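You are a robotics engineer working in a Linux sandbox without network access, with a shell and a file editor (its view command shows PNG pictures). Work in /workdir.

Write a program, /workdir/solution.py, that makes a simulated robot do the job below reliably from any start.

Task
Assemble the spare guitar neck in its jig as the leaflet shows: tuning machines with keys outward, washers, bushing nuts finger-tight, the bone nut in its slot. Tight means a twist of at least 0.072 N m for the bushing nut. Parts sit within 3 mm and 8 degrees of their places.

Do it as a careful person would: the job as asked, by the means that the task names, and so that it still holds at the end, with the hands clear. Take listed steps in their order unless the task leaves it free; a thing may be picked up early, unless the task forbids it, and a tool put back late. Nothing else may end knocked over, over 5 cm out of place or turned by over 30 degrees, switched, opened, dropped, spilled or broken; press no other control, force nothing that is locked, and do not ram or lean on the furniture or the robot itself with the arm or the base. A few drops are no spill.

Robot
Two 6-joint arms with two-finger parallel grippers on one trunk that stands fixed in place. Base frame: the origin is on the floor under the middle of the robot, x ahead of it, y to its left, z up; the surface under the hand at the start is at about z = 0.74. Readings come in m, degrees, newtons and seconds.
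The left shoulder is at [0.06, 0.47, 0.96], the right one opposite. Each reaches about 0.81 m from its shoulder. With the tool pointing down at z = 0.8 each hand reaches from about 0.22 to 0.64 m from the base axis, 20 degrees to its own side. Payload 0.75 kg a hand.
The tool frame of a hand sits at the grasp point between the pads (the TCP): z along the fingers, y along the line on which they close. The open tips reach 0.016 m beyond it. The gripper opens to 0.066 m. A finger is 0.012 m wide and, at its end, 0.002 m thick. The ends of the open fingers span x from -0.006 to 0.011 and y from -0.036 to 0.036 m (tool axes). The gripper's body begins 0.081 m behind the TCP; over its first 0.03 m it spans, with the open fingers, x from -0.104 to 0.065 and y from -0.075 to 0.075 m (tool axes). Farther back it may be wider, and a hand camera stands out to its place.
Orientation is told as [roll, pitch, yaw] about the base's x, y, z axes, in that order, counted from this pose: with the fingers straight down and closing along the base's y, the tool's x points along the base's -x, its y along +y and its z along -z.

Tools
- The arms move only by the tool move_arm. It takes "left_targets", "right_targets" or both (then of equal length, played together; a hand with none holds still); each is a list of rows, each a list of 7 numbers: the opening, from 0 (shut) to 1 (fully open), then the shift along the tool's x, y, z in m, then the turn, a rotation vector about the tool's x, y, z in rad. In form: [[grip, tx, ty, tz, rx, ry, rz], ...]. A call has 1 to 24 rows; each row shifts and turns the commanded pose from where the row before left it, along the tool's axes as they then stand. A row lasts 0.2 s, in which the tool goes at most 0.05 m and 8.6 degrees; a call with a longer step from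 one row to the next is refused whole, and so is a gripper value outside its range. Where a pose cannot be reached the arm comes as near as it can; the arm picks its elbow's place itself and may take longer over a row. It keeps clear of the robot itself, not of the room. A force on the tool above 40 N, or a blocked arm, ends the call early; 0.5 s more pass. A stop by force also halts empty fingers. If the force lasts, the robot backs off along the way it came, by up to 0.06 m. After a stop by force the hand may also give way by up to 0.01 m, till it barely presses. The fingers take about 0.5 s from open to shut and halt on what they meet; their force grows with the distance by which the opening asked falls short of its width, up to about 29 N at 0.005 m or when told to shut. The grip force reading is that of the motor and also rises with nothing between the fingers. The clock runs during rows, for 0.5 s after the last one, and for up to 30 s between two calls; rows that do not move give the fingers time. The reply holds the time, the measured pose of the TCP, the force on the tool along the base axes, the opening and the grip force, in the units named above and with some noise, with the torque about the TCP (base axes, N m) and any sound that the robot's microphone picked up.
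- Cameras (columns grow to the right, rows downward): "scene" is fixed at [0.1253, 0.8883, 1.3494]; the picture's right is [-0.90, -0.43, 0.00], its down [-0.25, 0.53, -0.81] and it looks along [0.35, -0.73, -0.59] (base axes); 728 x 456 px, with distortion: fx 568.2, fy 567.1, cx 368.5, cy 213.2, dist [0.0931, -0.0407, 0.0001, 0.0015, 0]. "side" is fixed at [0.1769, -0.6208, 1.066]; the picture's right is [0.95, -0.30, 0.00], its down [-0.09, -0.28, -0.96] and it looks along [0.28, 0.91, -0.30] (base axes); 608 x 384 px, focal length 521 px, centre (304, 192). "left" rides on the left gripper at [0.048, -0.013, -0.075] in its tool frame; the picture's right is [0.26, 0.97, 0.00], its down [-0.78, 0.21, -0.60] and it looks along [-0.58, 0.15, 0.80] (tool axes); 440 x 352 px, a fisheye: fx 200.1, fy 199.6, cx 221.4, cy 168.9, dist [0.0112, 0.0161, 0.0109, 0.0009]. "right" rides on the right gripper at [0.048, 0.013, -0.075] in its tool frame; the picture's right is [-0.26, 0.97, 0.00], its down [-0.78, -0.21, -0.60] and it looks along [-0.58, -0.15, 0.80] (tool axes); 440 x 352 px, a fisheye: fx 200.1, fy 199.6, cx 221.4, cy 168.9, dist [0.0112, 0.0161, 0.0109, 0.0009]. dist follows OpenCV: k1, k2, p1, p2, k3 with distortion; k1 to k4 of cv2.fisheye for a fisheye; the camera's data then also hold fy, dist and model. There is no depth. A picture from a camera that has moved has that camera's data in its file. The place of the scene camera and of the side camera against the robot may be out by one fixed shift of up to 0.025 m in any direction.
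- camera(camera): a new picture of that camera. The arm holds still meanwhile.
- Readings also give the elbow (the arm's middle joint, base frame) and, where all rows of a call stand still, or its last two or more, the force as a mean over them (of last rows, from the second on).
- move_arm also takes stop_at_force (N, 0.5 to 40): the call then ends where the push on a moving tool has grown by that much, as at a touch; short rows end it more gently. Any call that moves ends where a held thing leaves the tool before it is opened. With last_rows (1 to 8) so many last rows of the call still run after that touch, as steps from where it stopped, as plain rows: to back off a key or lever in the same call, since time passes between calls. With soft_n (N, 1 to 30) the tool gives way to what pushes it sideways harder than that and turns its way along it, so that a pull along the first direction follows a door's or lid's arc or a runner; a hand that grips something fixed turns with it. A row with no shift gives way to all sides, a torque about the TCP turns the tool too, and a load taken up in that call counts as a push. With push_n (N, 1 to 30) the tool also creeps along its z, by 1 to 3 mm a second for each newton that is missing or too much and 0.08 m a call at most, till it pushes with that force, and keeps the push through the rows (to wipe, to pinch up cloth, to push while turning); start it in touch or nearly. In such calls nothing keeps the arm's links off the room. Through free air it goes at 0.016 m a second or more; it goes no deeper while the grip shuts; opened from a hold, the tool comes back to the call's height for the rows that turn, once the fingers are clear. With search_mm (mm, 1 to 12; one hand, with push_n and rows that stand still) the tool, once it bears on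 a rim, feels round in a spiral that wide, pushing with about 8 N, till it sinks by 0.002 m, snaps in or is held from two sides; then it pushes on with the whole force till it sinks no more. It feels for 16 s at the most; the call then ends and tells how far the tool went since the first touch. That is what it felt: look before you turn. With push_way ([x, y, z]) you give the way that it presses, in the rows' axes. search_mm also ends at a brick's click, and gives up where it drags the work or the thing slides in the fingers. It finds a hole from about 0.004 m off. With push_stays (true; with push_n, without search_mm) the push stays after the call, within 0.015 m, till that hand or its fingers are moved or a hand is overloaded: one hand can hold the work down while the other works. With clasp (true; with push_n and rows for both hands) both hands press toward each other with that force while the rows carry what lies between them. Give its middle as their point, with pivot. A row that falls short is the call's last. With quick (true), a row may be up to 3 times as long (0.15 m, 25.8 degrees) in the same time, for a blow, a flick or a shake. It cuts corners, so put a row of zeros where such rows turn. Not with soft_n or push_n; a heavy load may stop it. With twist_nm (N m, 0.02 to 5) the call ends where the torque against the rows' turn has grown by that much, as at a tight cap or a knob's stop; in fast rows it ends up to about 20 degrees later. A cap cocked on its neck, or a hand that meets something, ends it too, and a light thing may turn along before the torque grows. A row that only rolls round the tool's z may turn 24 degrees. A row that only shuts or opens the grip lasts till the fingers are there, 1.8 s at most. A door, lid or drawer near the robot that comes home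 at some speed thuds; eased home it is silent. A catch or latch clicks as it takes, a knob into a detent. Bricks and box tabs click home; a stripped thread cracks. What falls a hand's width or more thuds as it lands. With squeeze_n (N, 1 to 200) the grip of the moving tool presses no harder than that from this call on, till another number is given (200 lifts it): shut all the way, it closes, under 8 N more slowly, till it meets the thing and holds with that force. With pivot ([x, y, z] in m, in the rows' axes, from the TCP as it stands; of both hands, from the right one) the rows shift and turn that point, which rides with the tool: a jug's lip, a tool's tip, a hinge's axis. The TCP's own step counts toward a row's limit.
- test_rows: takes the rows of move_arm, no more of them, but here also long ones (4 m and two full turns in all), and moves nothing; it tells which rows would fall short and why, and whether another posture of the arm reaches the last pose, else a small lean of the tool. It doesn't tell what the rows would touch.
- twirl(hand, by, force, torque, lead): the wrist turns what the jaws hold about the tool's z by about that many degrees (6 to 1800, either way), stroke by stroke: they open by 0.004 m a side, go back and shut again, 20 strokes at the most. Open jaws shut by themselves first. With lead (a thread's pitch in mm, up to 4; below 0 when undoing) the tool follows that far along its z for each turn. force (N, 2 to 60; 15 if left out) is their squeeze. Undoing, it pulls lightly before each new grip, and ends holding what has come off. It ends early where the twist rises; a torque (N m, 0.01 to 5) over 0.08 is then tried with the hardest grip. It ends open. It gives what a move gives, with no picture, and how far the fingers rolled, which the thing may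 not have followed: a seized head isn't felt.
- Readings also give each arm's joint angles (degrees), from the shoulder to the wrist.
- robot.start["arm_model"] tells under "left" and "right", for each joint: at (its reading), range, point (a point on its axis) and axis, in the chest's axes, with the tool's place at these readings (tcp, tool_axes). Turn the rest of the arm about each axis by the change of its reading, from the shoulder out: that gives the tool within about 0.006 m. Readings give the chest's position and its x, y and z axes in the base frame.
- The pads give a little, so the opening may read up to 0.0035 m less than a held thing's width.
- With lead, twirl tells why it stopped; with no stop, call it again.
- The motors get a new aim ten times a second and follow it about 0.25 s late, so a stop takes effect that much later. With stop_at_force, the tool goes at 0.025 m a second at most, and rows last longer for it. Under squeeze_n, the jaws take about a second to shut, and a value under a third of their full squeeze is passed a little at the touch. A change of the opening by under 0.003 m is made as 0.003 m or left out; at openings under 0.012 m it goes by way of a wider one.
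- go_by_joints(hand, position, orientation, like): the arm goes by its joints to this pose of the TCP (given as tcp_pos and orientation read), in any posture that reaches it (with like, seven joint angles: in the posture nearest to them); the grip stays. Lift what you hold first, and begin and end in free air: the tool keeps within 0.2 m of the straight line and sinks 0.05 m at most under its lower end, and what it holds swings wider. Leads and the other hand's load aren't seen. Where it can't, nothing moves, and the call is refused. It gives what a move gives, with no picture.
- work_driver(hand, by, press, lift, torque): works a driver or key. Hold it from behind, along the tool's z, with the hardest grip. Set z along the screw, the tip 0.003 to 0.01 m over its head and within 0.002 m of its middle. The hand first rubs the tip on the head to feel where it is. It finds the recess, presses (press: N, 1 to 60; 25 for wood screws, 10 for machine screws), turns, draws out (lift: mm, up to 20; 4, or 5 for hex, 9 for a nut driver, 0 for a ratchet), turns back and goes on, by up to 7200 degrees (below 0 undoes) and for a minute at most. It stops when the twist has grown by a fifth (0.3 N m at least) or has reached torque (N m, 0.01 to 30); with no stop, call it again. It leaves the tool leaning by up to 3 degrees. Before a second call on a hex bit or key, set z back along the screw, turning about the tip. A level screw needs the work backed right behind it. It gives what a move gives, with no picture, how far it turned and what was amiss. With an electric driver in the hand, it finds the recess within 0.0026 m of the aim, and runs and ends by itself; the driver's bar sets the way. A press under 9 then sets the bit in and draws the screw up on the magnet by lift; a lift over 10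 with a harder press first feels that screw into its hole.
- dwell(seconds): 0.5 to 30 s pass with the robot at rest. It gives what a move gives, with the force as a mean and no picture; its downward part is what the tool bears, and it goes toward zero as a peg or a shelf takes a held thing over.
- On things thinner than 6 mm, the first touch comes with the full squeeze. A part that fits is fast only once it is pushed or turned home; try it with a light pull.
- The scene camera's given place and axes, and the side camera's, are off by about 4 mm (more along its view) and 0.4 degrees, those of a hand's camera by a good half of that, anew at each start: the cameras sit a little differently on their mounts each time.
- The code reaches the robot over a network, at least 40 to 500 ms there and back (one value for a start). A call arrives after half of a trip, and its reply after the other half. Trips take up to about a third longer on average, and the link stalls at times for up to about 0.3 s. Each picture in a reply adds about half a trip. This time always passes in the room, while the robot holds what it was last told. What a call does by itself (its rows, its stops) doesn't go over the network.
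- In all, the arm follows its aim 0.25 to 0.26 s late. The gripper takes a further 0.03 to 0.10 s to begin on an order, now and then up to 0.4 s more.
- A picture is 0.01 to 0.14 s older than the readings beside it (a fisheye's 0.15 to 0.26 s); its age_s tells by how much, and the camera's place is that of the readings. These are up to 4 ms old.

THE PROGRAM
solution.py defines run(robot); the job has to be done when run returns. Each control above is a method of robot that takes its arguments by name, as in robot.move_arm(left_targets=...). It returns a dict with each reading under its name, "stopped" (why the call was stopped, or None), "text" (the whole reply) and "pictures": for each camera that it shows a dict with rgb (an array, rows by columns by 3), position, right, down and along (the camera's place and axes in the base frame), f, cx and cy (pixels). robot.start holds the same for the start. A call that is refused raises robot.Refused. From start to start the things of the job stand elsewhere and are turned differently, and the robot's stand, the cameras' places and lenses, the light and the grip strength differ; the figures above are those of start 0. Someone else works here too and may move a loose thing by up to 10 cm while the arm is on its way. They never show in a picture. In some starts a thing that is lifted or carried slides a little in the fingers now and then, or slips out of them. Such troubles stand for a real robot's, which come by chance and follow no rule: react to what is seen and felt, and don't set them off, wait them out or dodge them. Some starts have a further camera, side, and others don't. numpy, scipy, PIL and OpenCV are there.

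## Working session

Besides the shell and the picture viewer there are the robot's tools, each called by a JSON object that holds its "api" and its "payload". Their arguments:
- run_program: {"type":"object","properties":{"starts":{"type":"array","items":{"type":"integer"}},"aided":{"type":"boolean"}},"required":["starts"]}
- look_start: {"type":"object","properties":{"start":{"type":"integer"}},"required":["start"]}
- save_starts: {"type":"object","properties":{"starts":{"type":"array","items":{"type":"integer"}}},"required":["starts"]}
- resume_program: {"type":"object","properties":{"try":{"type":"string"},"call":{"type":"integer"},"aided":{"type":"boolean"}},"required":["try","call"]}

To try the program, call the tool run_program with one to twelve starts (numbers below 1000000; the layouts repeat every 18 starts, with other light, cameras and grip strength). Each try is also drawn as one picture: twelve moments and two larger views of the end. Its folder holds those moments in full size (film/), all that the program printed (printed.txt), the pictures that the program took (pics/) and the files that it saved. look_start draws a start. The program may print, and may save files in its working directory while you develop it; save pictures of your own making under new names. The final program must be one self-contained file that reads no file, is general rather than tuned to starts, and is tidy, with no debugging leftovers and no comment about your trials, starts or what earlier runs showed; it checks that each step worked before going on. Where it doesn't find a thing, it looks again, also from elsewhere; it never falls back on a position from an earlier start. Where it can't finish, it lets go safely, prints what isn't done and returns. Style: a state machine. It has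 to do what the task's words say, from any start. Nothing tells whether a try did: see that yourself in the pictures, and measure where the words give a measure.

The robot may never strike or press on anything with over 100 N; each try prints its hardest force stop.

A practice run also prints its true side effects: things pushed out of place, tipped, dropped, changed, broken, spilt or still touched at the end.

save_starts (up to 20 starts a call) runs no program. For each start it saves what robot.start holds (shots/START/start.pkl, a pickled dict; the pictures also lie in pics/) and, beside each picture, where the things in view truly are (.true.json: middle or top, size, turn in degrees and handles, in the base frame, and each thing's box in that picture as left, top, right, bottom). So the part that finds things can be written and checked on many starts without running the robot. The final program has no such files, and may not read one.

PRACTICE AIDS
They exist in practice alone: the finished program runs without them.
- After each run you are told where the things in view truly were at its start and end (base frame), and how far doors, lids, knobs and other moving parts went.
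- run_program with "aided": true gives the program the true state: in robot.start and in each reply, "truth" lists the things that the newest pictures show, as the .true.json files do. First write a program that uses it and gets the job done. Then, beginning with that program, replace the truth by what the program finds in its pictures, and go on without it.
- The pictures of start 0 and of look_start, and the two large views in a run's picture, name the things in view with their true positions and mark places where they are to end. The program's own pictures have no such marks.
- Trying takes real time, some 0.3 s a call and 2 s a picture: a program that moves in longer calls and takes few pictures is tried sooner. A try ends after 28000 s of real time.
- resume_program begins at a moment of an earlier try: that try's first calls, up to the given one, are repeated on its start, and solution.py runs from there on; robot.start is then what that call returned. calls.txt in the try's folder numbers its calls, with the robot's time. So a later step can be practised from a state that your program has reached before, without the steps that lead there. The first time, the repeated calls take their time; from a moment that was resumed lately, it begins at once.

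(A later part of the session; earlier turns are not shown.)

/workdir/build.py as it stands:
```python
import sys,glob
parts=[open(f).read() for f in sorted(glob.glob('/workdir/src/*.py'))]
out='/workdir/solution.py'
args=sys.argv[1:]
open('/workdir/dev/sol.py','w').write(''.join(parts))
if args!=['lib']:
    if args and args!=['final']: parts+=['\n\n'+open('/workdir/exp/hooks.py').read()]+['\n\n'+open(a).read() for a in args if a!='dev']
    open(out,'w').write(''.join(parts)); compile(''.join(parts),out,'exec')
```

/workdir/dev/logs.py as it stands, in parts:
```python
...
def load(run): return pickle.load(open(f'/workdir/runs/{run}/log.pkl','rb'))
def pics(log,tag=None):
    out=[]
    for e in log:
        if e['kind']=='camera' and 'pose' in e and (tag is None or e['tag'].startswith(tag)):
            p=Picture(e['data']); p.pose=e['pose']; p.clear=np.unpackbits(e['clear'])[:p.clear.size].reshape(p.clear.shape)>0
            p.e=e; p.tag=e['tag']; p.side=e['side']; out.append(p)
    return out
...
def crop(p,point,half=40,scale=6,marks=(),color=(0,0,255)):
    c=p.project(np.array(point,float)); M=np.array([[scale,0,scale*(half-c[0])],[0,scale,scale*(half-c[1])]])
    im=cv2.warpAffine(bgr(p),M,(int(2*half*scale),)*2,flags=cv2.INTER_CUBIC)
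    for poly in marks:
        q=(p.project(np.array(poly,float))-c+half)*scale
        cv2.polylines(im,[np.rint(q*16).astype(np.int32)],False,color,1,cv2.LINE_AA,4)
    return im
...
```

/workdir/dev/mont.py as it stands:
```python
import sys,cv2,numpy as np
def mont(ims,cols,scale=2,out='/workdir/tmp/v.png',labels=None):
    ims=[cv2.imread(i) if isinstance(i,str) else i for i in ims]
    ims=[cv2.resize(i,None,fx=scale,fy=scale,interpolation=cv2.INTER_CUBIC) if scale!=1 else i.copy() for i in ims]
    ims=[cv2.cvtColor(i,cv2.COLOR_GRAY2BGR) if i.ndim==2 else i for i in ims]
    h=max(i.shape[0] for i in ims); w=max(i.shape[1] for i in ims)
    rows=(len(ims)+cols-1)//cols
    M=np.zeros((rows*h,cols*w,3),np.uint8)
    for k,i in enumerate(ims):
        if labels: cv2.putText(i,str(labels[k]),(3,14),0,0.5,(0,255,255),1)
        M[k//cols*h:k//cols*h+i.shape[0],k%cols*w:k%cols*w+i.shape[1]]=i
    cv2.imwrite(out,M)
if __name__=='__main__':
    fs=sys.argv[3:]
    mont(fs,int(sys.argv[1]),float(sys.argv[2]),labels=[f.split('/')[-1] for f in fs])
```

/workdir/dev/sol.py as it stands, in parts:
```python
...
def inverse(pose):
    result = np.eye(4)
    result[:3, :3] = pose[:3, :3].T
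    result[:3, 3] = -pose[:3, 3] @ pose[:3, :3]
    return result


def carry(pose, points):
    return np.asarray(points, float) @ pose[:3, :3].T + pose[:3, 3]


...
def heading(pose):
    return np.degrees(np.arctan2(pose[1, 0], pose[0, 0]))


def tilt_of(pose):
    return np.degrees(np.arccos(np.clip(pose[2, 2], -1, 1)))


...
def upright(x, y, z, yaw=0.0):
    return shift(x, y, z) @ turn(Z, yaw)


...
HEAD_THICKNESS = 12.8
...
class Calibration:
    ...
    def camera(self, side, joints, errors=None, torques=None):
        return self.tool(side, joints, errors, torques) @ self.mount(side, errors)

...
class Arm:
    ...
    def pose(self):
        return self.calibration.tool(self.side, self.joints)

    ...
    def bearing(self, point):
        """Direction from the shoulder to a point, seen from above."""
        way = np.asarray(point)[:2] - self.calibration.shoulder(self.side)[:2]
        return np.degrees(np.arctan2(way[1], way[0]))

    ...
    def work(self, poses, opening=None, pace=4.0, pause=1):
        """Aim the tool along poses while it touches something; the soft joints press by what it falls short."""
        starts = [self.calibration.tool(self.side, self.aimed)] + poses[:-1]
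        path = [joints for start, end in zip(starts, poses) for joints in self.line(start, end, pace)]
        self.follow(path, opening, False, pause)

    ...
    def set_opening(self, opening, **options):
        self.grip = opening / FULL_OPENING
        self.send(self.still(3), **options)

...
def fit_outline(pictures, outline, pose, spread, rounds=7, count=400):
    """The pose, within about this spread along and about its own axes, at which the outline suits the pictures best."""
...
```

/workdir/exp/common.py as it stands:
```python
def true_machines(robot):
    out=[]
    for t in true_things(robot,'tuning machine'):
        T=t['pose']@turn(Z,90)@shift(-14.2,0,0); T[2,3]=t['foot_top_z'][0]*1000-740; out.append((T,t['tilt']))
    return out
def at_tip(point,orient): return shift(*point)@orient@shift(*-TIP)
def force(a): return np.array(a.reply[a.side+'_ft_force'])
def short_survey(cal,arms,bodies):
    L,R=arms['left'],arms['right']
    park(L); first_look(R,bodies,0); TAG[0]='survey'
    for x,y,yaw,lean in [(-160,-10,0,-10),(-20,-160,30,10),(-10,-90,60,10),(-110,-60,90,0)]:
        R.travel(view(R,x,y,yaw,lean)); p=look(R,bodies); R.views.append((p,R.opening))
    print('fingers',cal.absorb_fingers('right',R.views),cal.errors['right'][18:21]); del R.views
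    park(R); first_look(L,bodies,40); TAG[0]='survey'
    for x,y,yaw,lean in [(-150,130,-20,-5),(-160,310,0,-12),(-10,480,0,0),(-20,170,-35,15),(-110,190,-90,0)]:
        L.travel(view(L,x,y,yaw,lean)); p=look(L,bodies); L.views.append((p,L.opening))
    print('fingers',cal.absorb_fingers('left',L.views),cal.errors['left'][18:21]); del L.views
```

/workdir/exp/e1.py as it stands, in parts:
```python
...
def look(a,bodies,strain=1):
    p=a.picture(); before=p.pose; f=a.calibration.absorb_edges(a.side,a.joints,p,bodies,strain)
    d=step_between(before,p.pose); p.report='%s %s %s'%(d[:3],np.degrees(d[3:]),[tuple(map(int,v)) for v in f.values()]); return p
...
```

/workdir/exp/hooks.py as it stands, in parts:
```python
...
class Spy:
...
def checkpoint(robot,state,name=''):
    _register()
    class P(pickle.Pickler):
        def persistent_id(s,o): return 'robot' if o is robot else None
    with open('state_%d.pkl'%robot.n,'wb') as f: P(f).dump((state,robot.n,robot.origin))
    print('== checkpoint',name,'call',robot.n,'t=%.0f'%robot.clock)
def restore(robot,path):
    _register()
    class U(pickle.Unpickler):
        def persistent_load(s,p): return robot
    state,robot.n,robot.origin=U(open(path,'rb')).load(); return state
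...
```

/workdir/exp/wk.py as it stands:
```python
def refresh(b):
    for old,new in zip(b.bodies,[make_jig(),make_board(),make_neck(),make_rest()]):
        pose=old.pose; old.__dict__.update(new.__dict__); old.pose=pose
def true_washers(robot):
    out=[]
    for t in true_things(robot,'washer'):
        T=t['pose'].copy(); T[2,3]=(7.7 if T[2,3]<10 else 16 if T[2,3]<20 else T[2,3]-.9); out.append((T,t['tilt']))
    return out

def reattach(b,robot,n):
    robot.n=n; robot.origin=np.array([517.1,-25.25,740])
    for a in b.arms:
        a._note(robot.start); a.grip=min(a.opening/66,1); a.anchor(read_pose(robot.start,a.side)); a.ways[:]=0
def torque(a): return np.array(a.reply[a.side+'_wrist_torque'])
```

{"api": "resume_program", "payload": {"try": "027_start0", "call": 331, "aided": true}}

```text
start 0: the program ran to its end; ended at 722 s after 32 calls; force stops 0; side effects: nk bush3 is still touched; picture: runs/028_start0/film.png
truly, at the start (base frame, m): guitar neck middle [0.633, 0.215, 0.775], turned -90.0 degrees; tuning machine middle [0.39, 0.483, 0.76], turned 97.0 degrees; washer middle [0.383, 0.117, 0.749], turned -96.0 degrees; tuning machine middle [0.358, 0.346, 0.76], turned -98.0 degrees; washer middle [0.375, 0.076, 0.749], turned -71.0 degrees; tuning machine middle [0.436, 0.217, 0.76], turned 27.0 degrees; washer middle [0.403, 0.043, 0.757], turned -90.0 degrees; tuning machine middle [0.403, 0.398, 0.76], turned -80.0 degrees; washer middle [0.403, 0.007, 0.757], turned -90.0 degrees; tuning machine middle [0.433, 0.559, 0.76], turned -110.0 degrees; washer middle [0.363, -0.029, 0.749], turned -91.0 degrees; tuning machine middle [0.347, 0.27, 0.76], turned -62.0 degrees; washer middle [0.403, -0.065, 0.757],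 turned -90.0 degrees; bone nut middle [0.383, -0.103, 0.76], turned -90.0 degrees; bushing nut middle [0.364, 0.44, 0.746], turned 124.0 degrees; bushing nut middle [0.604, 0.255, 0.746], turned -33.0 degrees
truly, at the end (base frame, m): guitar neck middle [0.518, 0.215, 0.784], turned -90.0 degrees; tuning machine middle [0.48, -0.065, 0.781], turned 90.0 degrees; washer middle [0.545, 0.013, 0.794], turned -110.0 degrees; tuning machine middle [0.555, -0.064, 0.78], turned -91.0 degrees; washer middle [0.375, 0.076, 0.749], turned -71.0 degrees; tuning machine middle [0.554, 0.015, 0.78], turned -90.0 degrees; washer middle [0.541, -0.023, 0.787], turned -151.0 degrees; tuning machine middle [0.48, 0.015, 0.781], turned 89.0 degrees; washer middle [0.541, -0.064, 0.787], turned 176.0 degrees; tuning machine middle [0.48, -0.025, 0.78], turned 89.0 degrees; washer middle [0.363, -0.029, 0.749], turned -91.0 degrees; tuning machine middle [0.554, -0.025, 0.78], turned -90.0 degrees; washer middle [0.403, -0.065, 0.757], turned -90.0 degrees; bone nut middle [0.383, -0.103, 0.76], turned -90.0 degrees; bushing nut middle [0.364, 0.44, 0.746], turned 124.0 degrees; bushing nut middle [0.604, 0.255, 0.746], turned -33.0 degrees
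pick 3.6729064051566214 3.0000000000000004
   sight [-1.18 -0.92 -0.  ] -3.6 0.76
pick 5.169592370461899 -0.5926603406043983
   sight [ 0.28  0.3  -0.  ] 0.3 0.98
   picked [-0.04  0.14 -0.11] [-0.   -0.18 -0.93] 10.5
   sight [0.25 0.34 0.4 ] -1.4 1.49
   held [ 0.25  0.51  1.32  0.   -0.   -0.02]
[True, True, True, True]
   sight [-0.26 -0.23 -0.08] -1.4 1.21
miss [-0.97 -0.66 -1.46]
== checkpoint hover call 354 t=710
15 [ 0.81 -0.8  17.65] 0.1 [-16.  -11.2   4.6] 
10 [-0.92  0.51  8.75] 0.3 [1.4 1.2 3.6] 
5 [-0.86  0.65  4.15] 0.3 [-6.2 -3.7  3.8] 
0 [-1.1   0.5   1.05] 0.3 [-11.6  -6.8   6.8] 
-4 [-0.51  0.21  1.05] 0.1 [-1.8 -0.8 11.1] 
-8 [0.1  0.09 0.86] 0.2 [-6.2 -5.7 13.1] 
-11 [ 0.73 -0.25  0.77] 0.3 [-9.  -7.1 15.7] 
== checkpoint down call 363 t=721
```

```bash
cd /workdir; cat > tmp/a.py <<'E'
import sys; sys.path.insert(0,'dev')
from logs import *
log=load('028_start0'); P=pics(log)
for e in log:
    if e['kind']=='camera' and e['args']['camera']=='side': side=e['data']['rgb'][...,::-1].copy()
print([(t['name'],t['centre'],t['tilt']) for t in log[-1]['reply']['truth']])
mont([crop(P[-1],(23,-40,50),50,6),crop(P[-2],(23,-40,70),50,6),cv2.resize(side[190:290,360:460],None,fx=6,fy=6,interpolation=cv2.INTER_CUBIC)],3,1)
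E
python3 tmp/a.py
```

```text
[('guitar neck', [0.518, 0.215, 0.784], 0), ('tuning machine', [0.48, -0.065, 0.781], 1), ('washer', [0.545, 0.013, 0.794], 81), ('tuning machine', [0.555, -0.064, 0.78], 3), ('washer', [0.375, 0.076, 0.749], 0), ('tuning machine', [0.554, 0.015, 0.78], 1), ('washer', [0.541, -0.023, 0.787], 0), ('tuning machine', [0.48, 0.015, 0.781], 0), ('washer', [0.541, -0.064, 0.787], 0), ('tuning machine', [0.48, -0.025, 0.78], 0), ('washer', [0.363, -0.029, 0.749], 0), ('tuning machine', [0.554, -0.025, 0.78], 1), ('washer', [0.403, -0.065, 0.757], 0), ('bone nut', [0.383, -0.103, 0.76], 0), ('bushing nut', [0.364, 0.44, 0.746], 0), ('bushing nut', [0.604, 0.255, 0.746], 0)]
```

View /workdir/tmp/v.png

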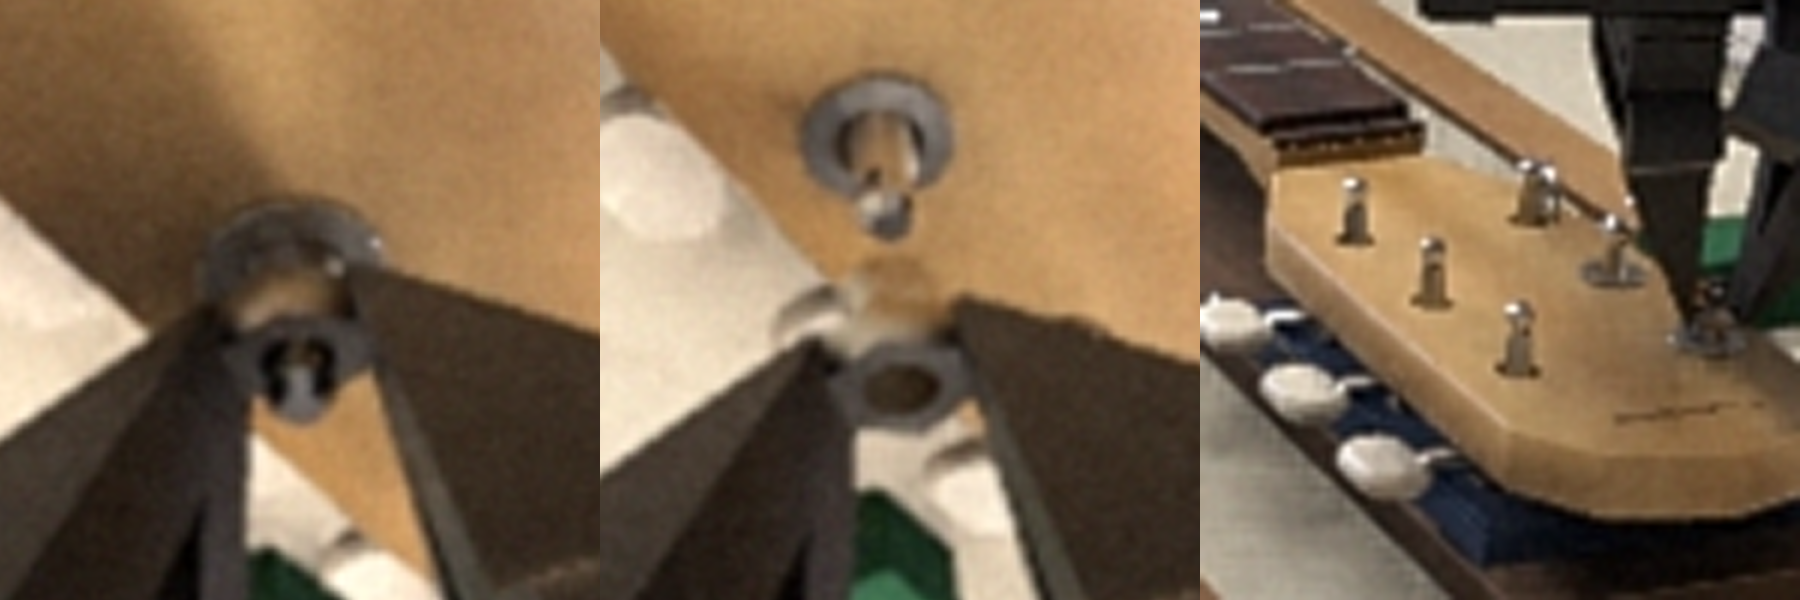

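```bash
cd /workdir; cat > exp/u2.py <<'E'
def experiment(robot):
    b,nut,held=restore(robot,'/workdir/runs/028_start0/state_363.pkl'); cal=b.calibration
    post=(23,-40); arm=b.right; TAG[0]='nut'
    centre=arm.bearing(post)
    def seat(z,yaw): return upright(*carry(b.neck.pose,(*post,HEAD_THICKNESS+z)),centre+yaw)
    def say(w):
        T=inverse(seat(0,0))@arm.pose@held; txt=arm.reply['text']
        print(w,T[:3,3],round(heading(T),1),round(tilt_of(T),1),round(arm.opening,1),torque(arm),txt[txt.find('sound'):][:80] if 'sound' in txt else ''); return T[2,3]
    arm.work([seat(-3,30)@inverse(held)],pace=2); z=say('relax')
    for i in range(8):
        arm.work([seat(z-3,a)@inverse(held) for a in range(25,-31,-5)],pace=30,pause=2); z=say('turned')
        arm.work([seat(z,-30)@inverse(held)],opening=19,pause=2)
        arm.work([seat(z,a)@inverse(held) for a in range(-25,31,5)],pace=30,pause=2); say('  back')
        p=b.look(arm); pose,score=fit_outline([p],nut.OUTLINE,seat(z,30),(.3,.3,2,0,0,15)); T=inverse(seat(0,30))@pose; print('    seen',T[:3,3],round(heading(T),1),round(score,2))
        arm.set_opening(0); say('  shut')
    robot.camera(camera='side')
    checkpoint(robot,(b,nut,held),'turned')
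E
python3 build.py exp/e1.py exp/common.py exp/wk.py exp/u2.py
```

```text
(no output)
```

{"api": "resume_program", "payload": {"try": "028_start0", "call": 363, "aided": true}}

```text
start 0: the program ran to its end; ended at 814 s after 42 calls; force stops 0; side effects: nk bush3 is still touched; picture: runs/029_start0/film.png
truly, at the start (base frame, m): guitar neck middle [0.633, 0.215, 0.775], turned -90.0 degrees; tuning machine middle [0.39, 0.483, 0.76], turned 97.0 degrees; washer middle [0.383, 0.117, 0.749], turned -96.0 degrees; tuning machine middle [0.358, 0.346, 0.76], turned -98.0 degrees; washer middle [0.375, 0.076, 0.749], turned -71.0 degrees; tuning machine middle [0.436, 0.217, 0.76], turned 27.0 degrees; washer middle [0.403, 0.043, 0.757], turned -90.0 degrees; tuning machine middle [0.403, 0.398, 0.76], turned -80.0 degrees; washer middle [0.403, 0.007, 0.757], turned -90.0 degrees; tuning machine middle [0.433, 0.559, 0.76], turned -110.0 degrees; washer middle [0.363, -0.029, 0.749], turned -91.0 degrees; tuning machine middle [0.347, 0.27, 0.76], turned -62.0 degrees; washer middle [0.403, -0.065, 0.757], turned -90.0 degrees; bone nut middle [0.383, -0.103, 0.76], turned -90.0 degrees; bushing nut middle [0.364, 0.44, 0.746], turned 124.0 degrees; bushing nut middle [0.604, 0.255, 0.746], turned -33.0 degrees
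truly, at the end (base frame, m): guitar neck middle [0.518, 0.215, 0.784], turned -90.0 degrees; tuning machine middle [0.48, -0.065, 0.78], turned 90.0 degrees; tuning machine middle [0.554, -0.065, 0.78], turned -91.0 degrees; washer middle [0.375, 0.076, 0.749], turned -71.0 degrees; tuning machine middle [0.554, 0.015, 0.78], turned -90.0 degrees; washer middle [0.539, -0.024, 0.786], turned -151.0 degrees; tuning machine middle [0.48, 0.015, 0.78], turned 89.0 degrees; washer middle [0.54, -0.066, 0.786], turned 26.0 degrees; tuning machine middle [0.48, -0.025, 0.78], turned 89.0 degrees; washer middle [0.363, -0.029, 0.749], turned -91.0 degrees; tuning machine middle [0.554, -0.025, 0.78], turned -90.0 degrees; washer middle [0.403, -0.065, 0.757], turned -90.0 degrees; bone nut middle [0.383, -0.103, 0.76], turned -90.0 degrees; bushing nut middle [0.364, 0.44, 0.746], turned 124.0 degrees; bushing nut middle [0.604, 0.255, 0.746], turned -33.0 degrees; bushing nut middle [0.584, 0.141, 0.746], turned -26.0 degrees
relax [ 0.   -0.04  1.37] 29.8 0.3 10.5 [ 0.05  0.01 -0.02] 
turned [ 0.06 -0.08  0.26] -30.2 0.2 10.5 [ 0.02 -0.02  0.1 ] 
  back [-0.73 -0.23 -0.93] 30.1 0.2 19.4 [-0.01 -0.05 -0.06] 
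    seen [ 0.13  0.52 -1.09] 2.8 0.67
  shut [-0.33  0.31 -0.83] 30.2 0.4 10.3 [-0.01 -0.12 -0.06] 
turned [ 0.27  0.28 -1.33] -29.8 0.4 10.3 [0.06 0.03 0.09] 
  back [-0.84  0.06 -3.33] 30.1 0.2 19.2 [-0.01 -0.08 -0.1 ] 
    seen [ 0.08  0.41 -1.14] 0.7 0.7
  shut [-0.4  0.2 -2.8] 30.3 0.5 10.3 [ 0.01 -0.09 -0.06] 
turned [-0.11  0.19 -3.38] -29.7 0.4 10.3 [-0.04 -0.01  0.13] 
  back [ 0.12  0.04 -5.11] 30.4 0.2 19.2 [-0.03 -0.05 -0.07] 
    seen [-0.12 -0.1  -0.67] 1.7 0.84
  shut [ 0.93  0.44 -5.13] 30.4 0.1 14.3 [-0.04 -0.05  0.03] 
turned [ 1.31 -0.43 -5.44] -29.8 0.4 14.3 [-0.02  0.1   0.05] 
  back [ 0.1   0.66 -5.03] 30.1 0.2 19.2 [-0.01 -0.1  -0.08] 
    seen [ 0.2  -0.02 -0.92] 4.5 0.48
  shut [ 0.34  0.66 -4.9 ] 30.2 0.3 14.3 [-0.05 -0.05 -0.05] 
turned [ 1.65 -0.4  -5.54] -29.9 0.6 14.3 [-0.04 -0.08  0.11] 
  back [ 0.74  0.85 -5.1 ] 30.3 0.1 19.4 [-0.01 -0.08 -0.07] 
    seen [-0.01 -0.09 -0.96] -0.6 0.73
  shut [ 0.57  0.47 -5.04] 30.3 0.1 14.6 [ 0.07  0.02 -0.12] 
turned [ 2.38 -0.91 -3.96] -29.6 0.8 10.3 [0.07 0.03 0.08] 
  back [-0.63 -0.27 -4.57] 30.4 0.1 19.2 [-0.04 -0.1  -0.1 ] 
    seen [ 0.09  0.1  -0.65] 2.9 0.52
  shut [-0.68  0.29 -3.38] 30.6 0.1 10.5 [ 0.   -0.05 -0.02] 
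turned [ 0.14  0.05 -4.12] -29.9 0.6 10.5 [0.11 0.1  0.08] 
  back [-1.29 -0.09 -5.09] 30.4 0.2 19.4 [-0.05 -0.02 -0.02] 
    seen [ 0.05 -0.27 -1.41] 5.2 0.8
  shut [-0.68 -0.2  -3.15] 30.5 0.3 10.3 [-0.07 -0.07 -0.1 ] 
turned [ 0.55  0.01 -3.94] -29.8 0.4 10.3 [-0.05  0.11  0.06] 
  back [-1.32 -0.22 -5.06] 30.4 0.2 19.2 [-0.02 -0.07 -0.08] 
    seen [-0.03  0.22 -0.84] 6.0 0.59
  shut [-0.16  0.69 -3.43] 30.4 0.2 10.3 [-0.01 -0.08 -0.08] 
== checkpoint turned call 405 t=814
```

```bash
cd /workdir; cat > tmp/a.py <<'E'
import sys; sys.path.insert(0,'dev')
from logs import *
ims=[]
for run in('028_start0','029_start0'):
  log=load(run); P=pics(log)
  for e in log:
    if e['kind']=='camera' and e['args']['camera']=='side': side=e['data']['rgb'][...,::-1].copy()
  ims.append(cv2.resize(side[215:265,420:470],None,fx=8,fy=8,interpolation=cv2.INTER_CUBIC))
ims+=[crop(p,(23,-40,50),33,6) for p in (P[0],P[1],P[2],P[4],P[6],P[7])]
for e in log:
    for t in e['reply'].get('truth',[]) or []:
        if t['name']=='bushing nut' and t['centre'][2]>.76: print(e.get('n'),t)
print([e['text'] for e in log if e.get('text')][:2])
mont(ims,4,1)
E
python3 tmp/a.py
```

```text
[]
```

View /workdir/tmp/v.png

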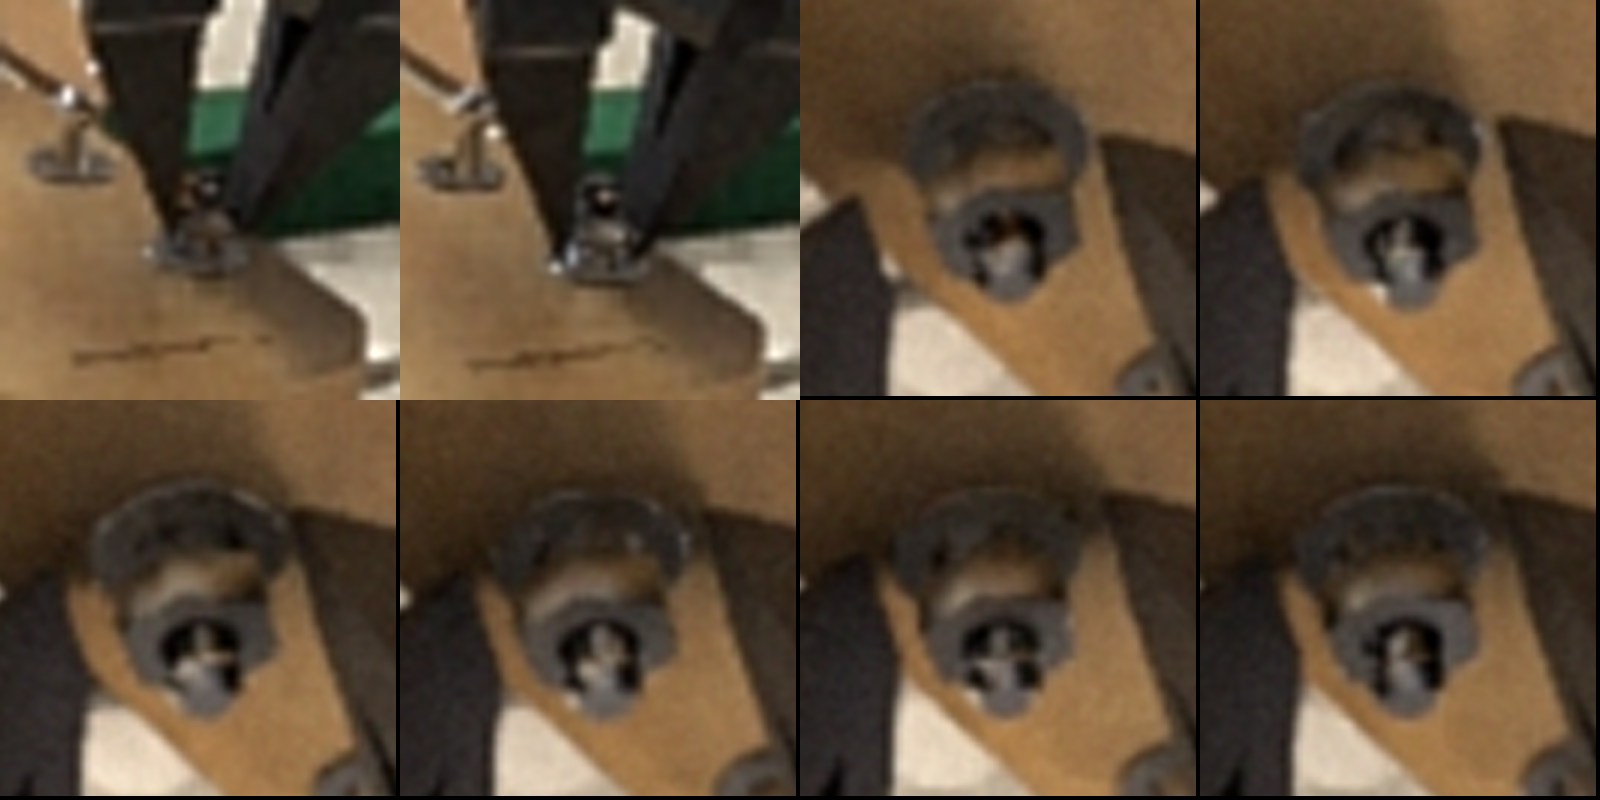

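```bash
cd /workdir; ls; ls src exp dev; wc -l src/*.py; ls runs | tail -5
```

```text
build.py
dev
exp
pics
runs
shots
solution.py
src
start0
tmp
dev:
ba.py
base0.py
base1.py
cam0.py
kfit.py
kin0.py
logs.py
mont.py
plot.py
sol.py
trk0.py

exp:
common.py
e1.py
e1b.py
e2.py
hooks.py
m1.py
m2.py
m3.py
n1.py
n2.py
n3.py
n4.py
n5.py
nk.py
t1.py
u1.py
u2.py
v1.py
w1.py
wk.py

src:
a_geometry.py
b_kit.py
c_hand.py
d_arm.py
e_parts.py
f_shop.py
g_skills.py
h_neck.py
  195 src/a_geometry.py
  247 src/b_kit.py
  289 src/c_hand.py
  236 src/d_arm.py
  153 src/e_parts.py
   83 src/f_shop.py
  106 src/g_skills.py
  102 src/h_neck.py
 1411 total
025_start0
026_start0
027_start0
028_start0
029_start0
```

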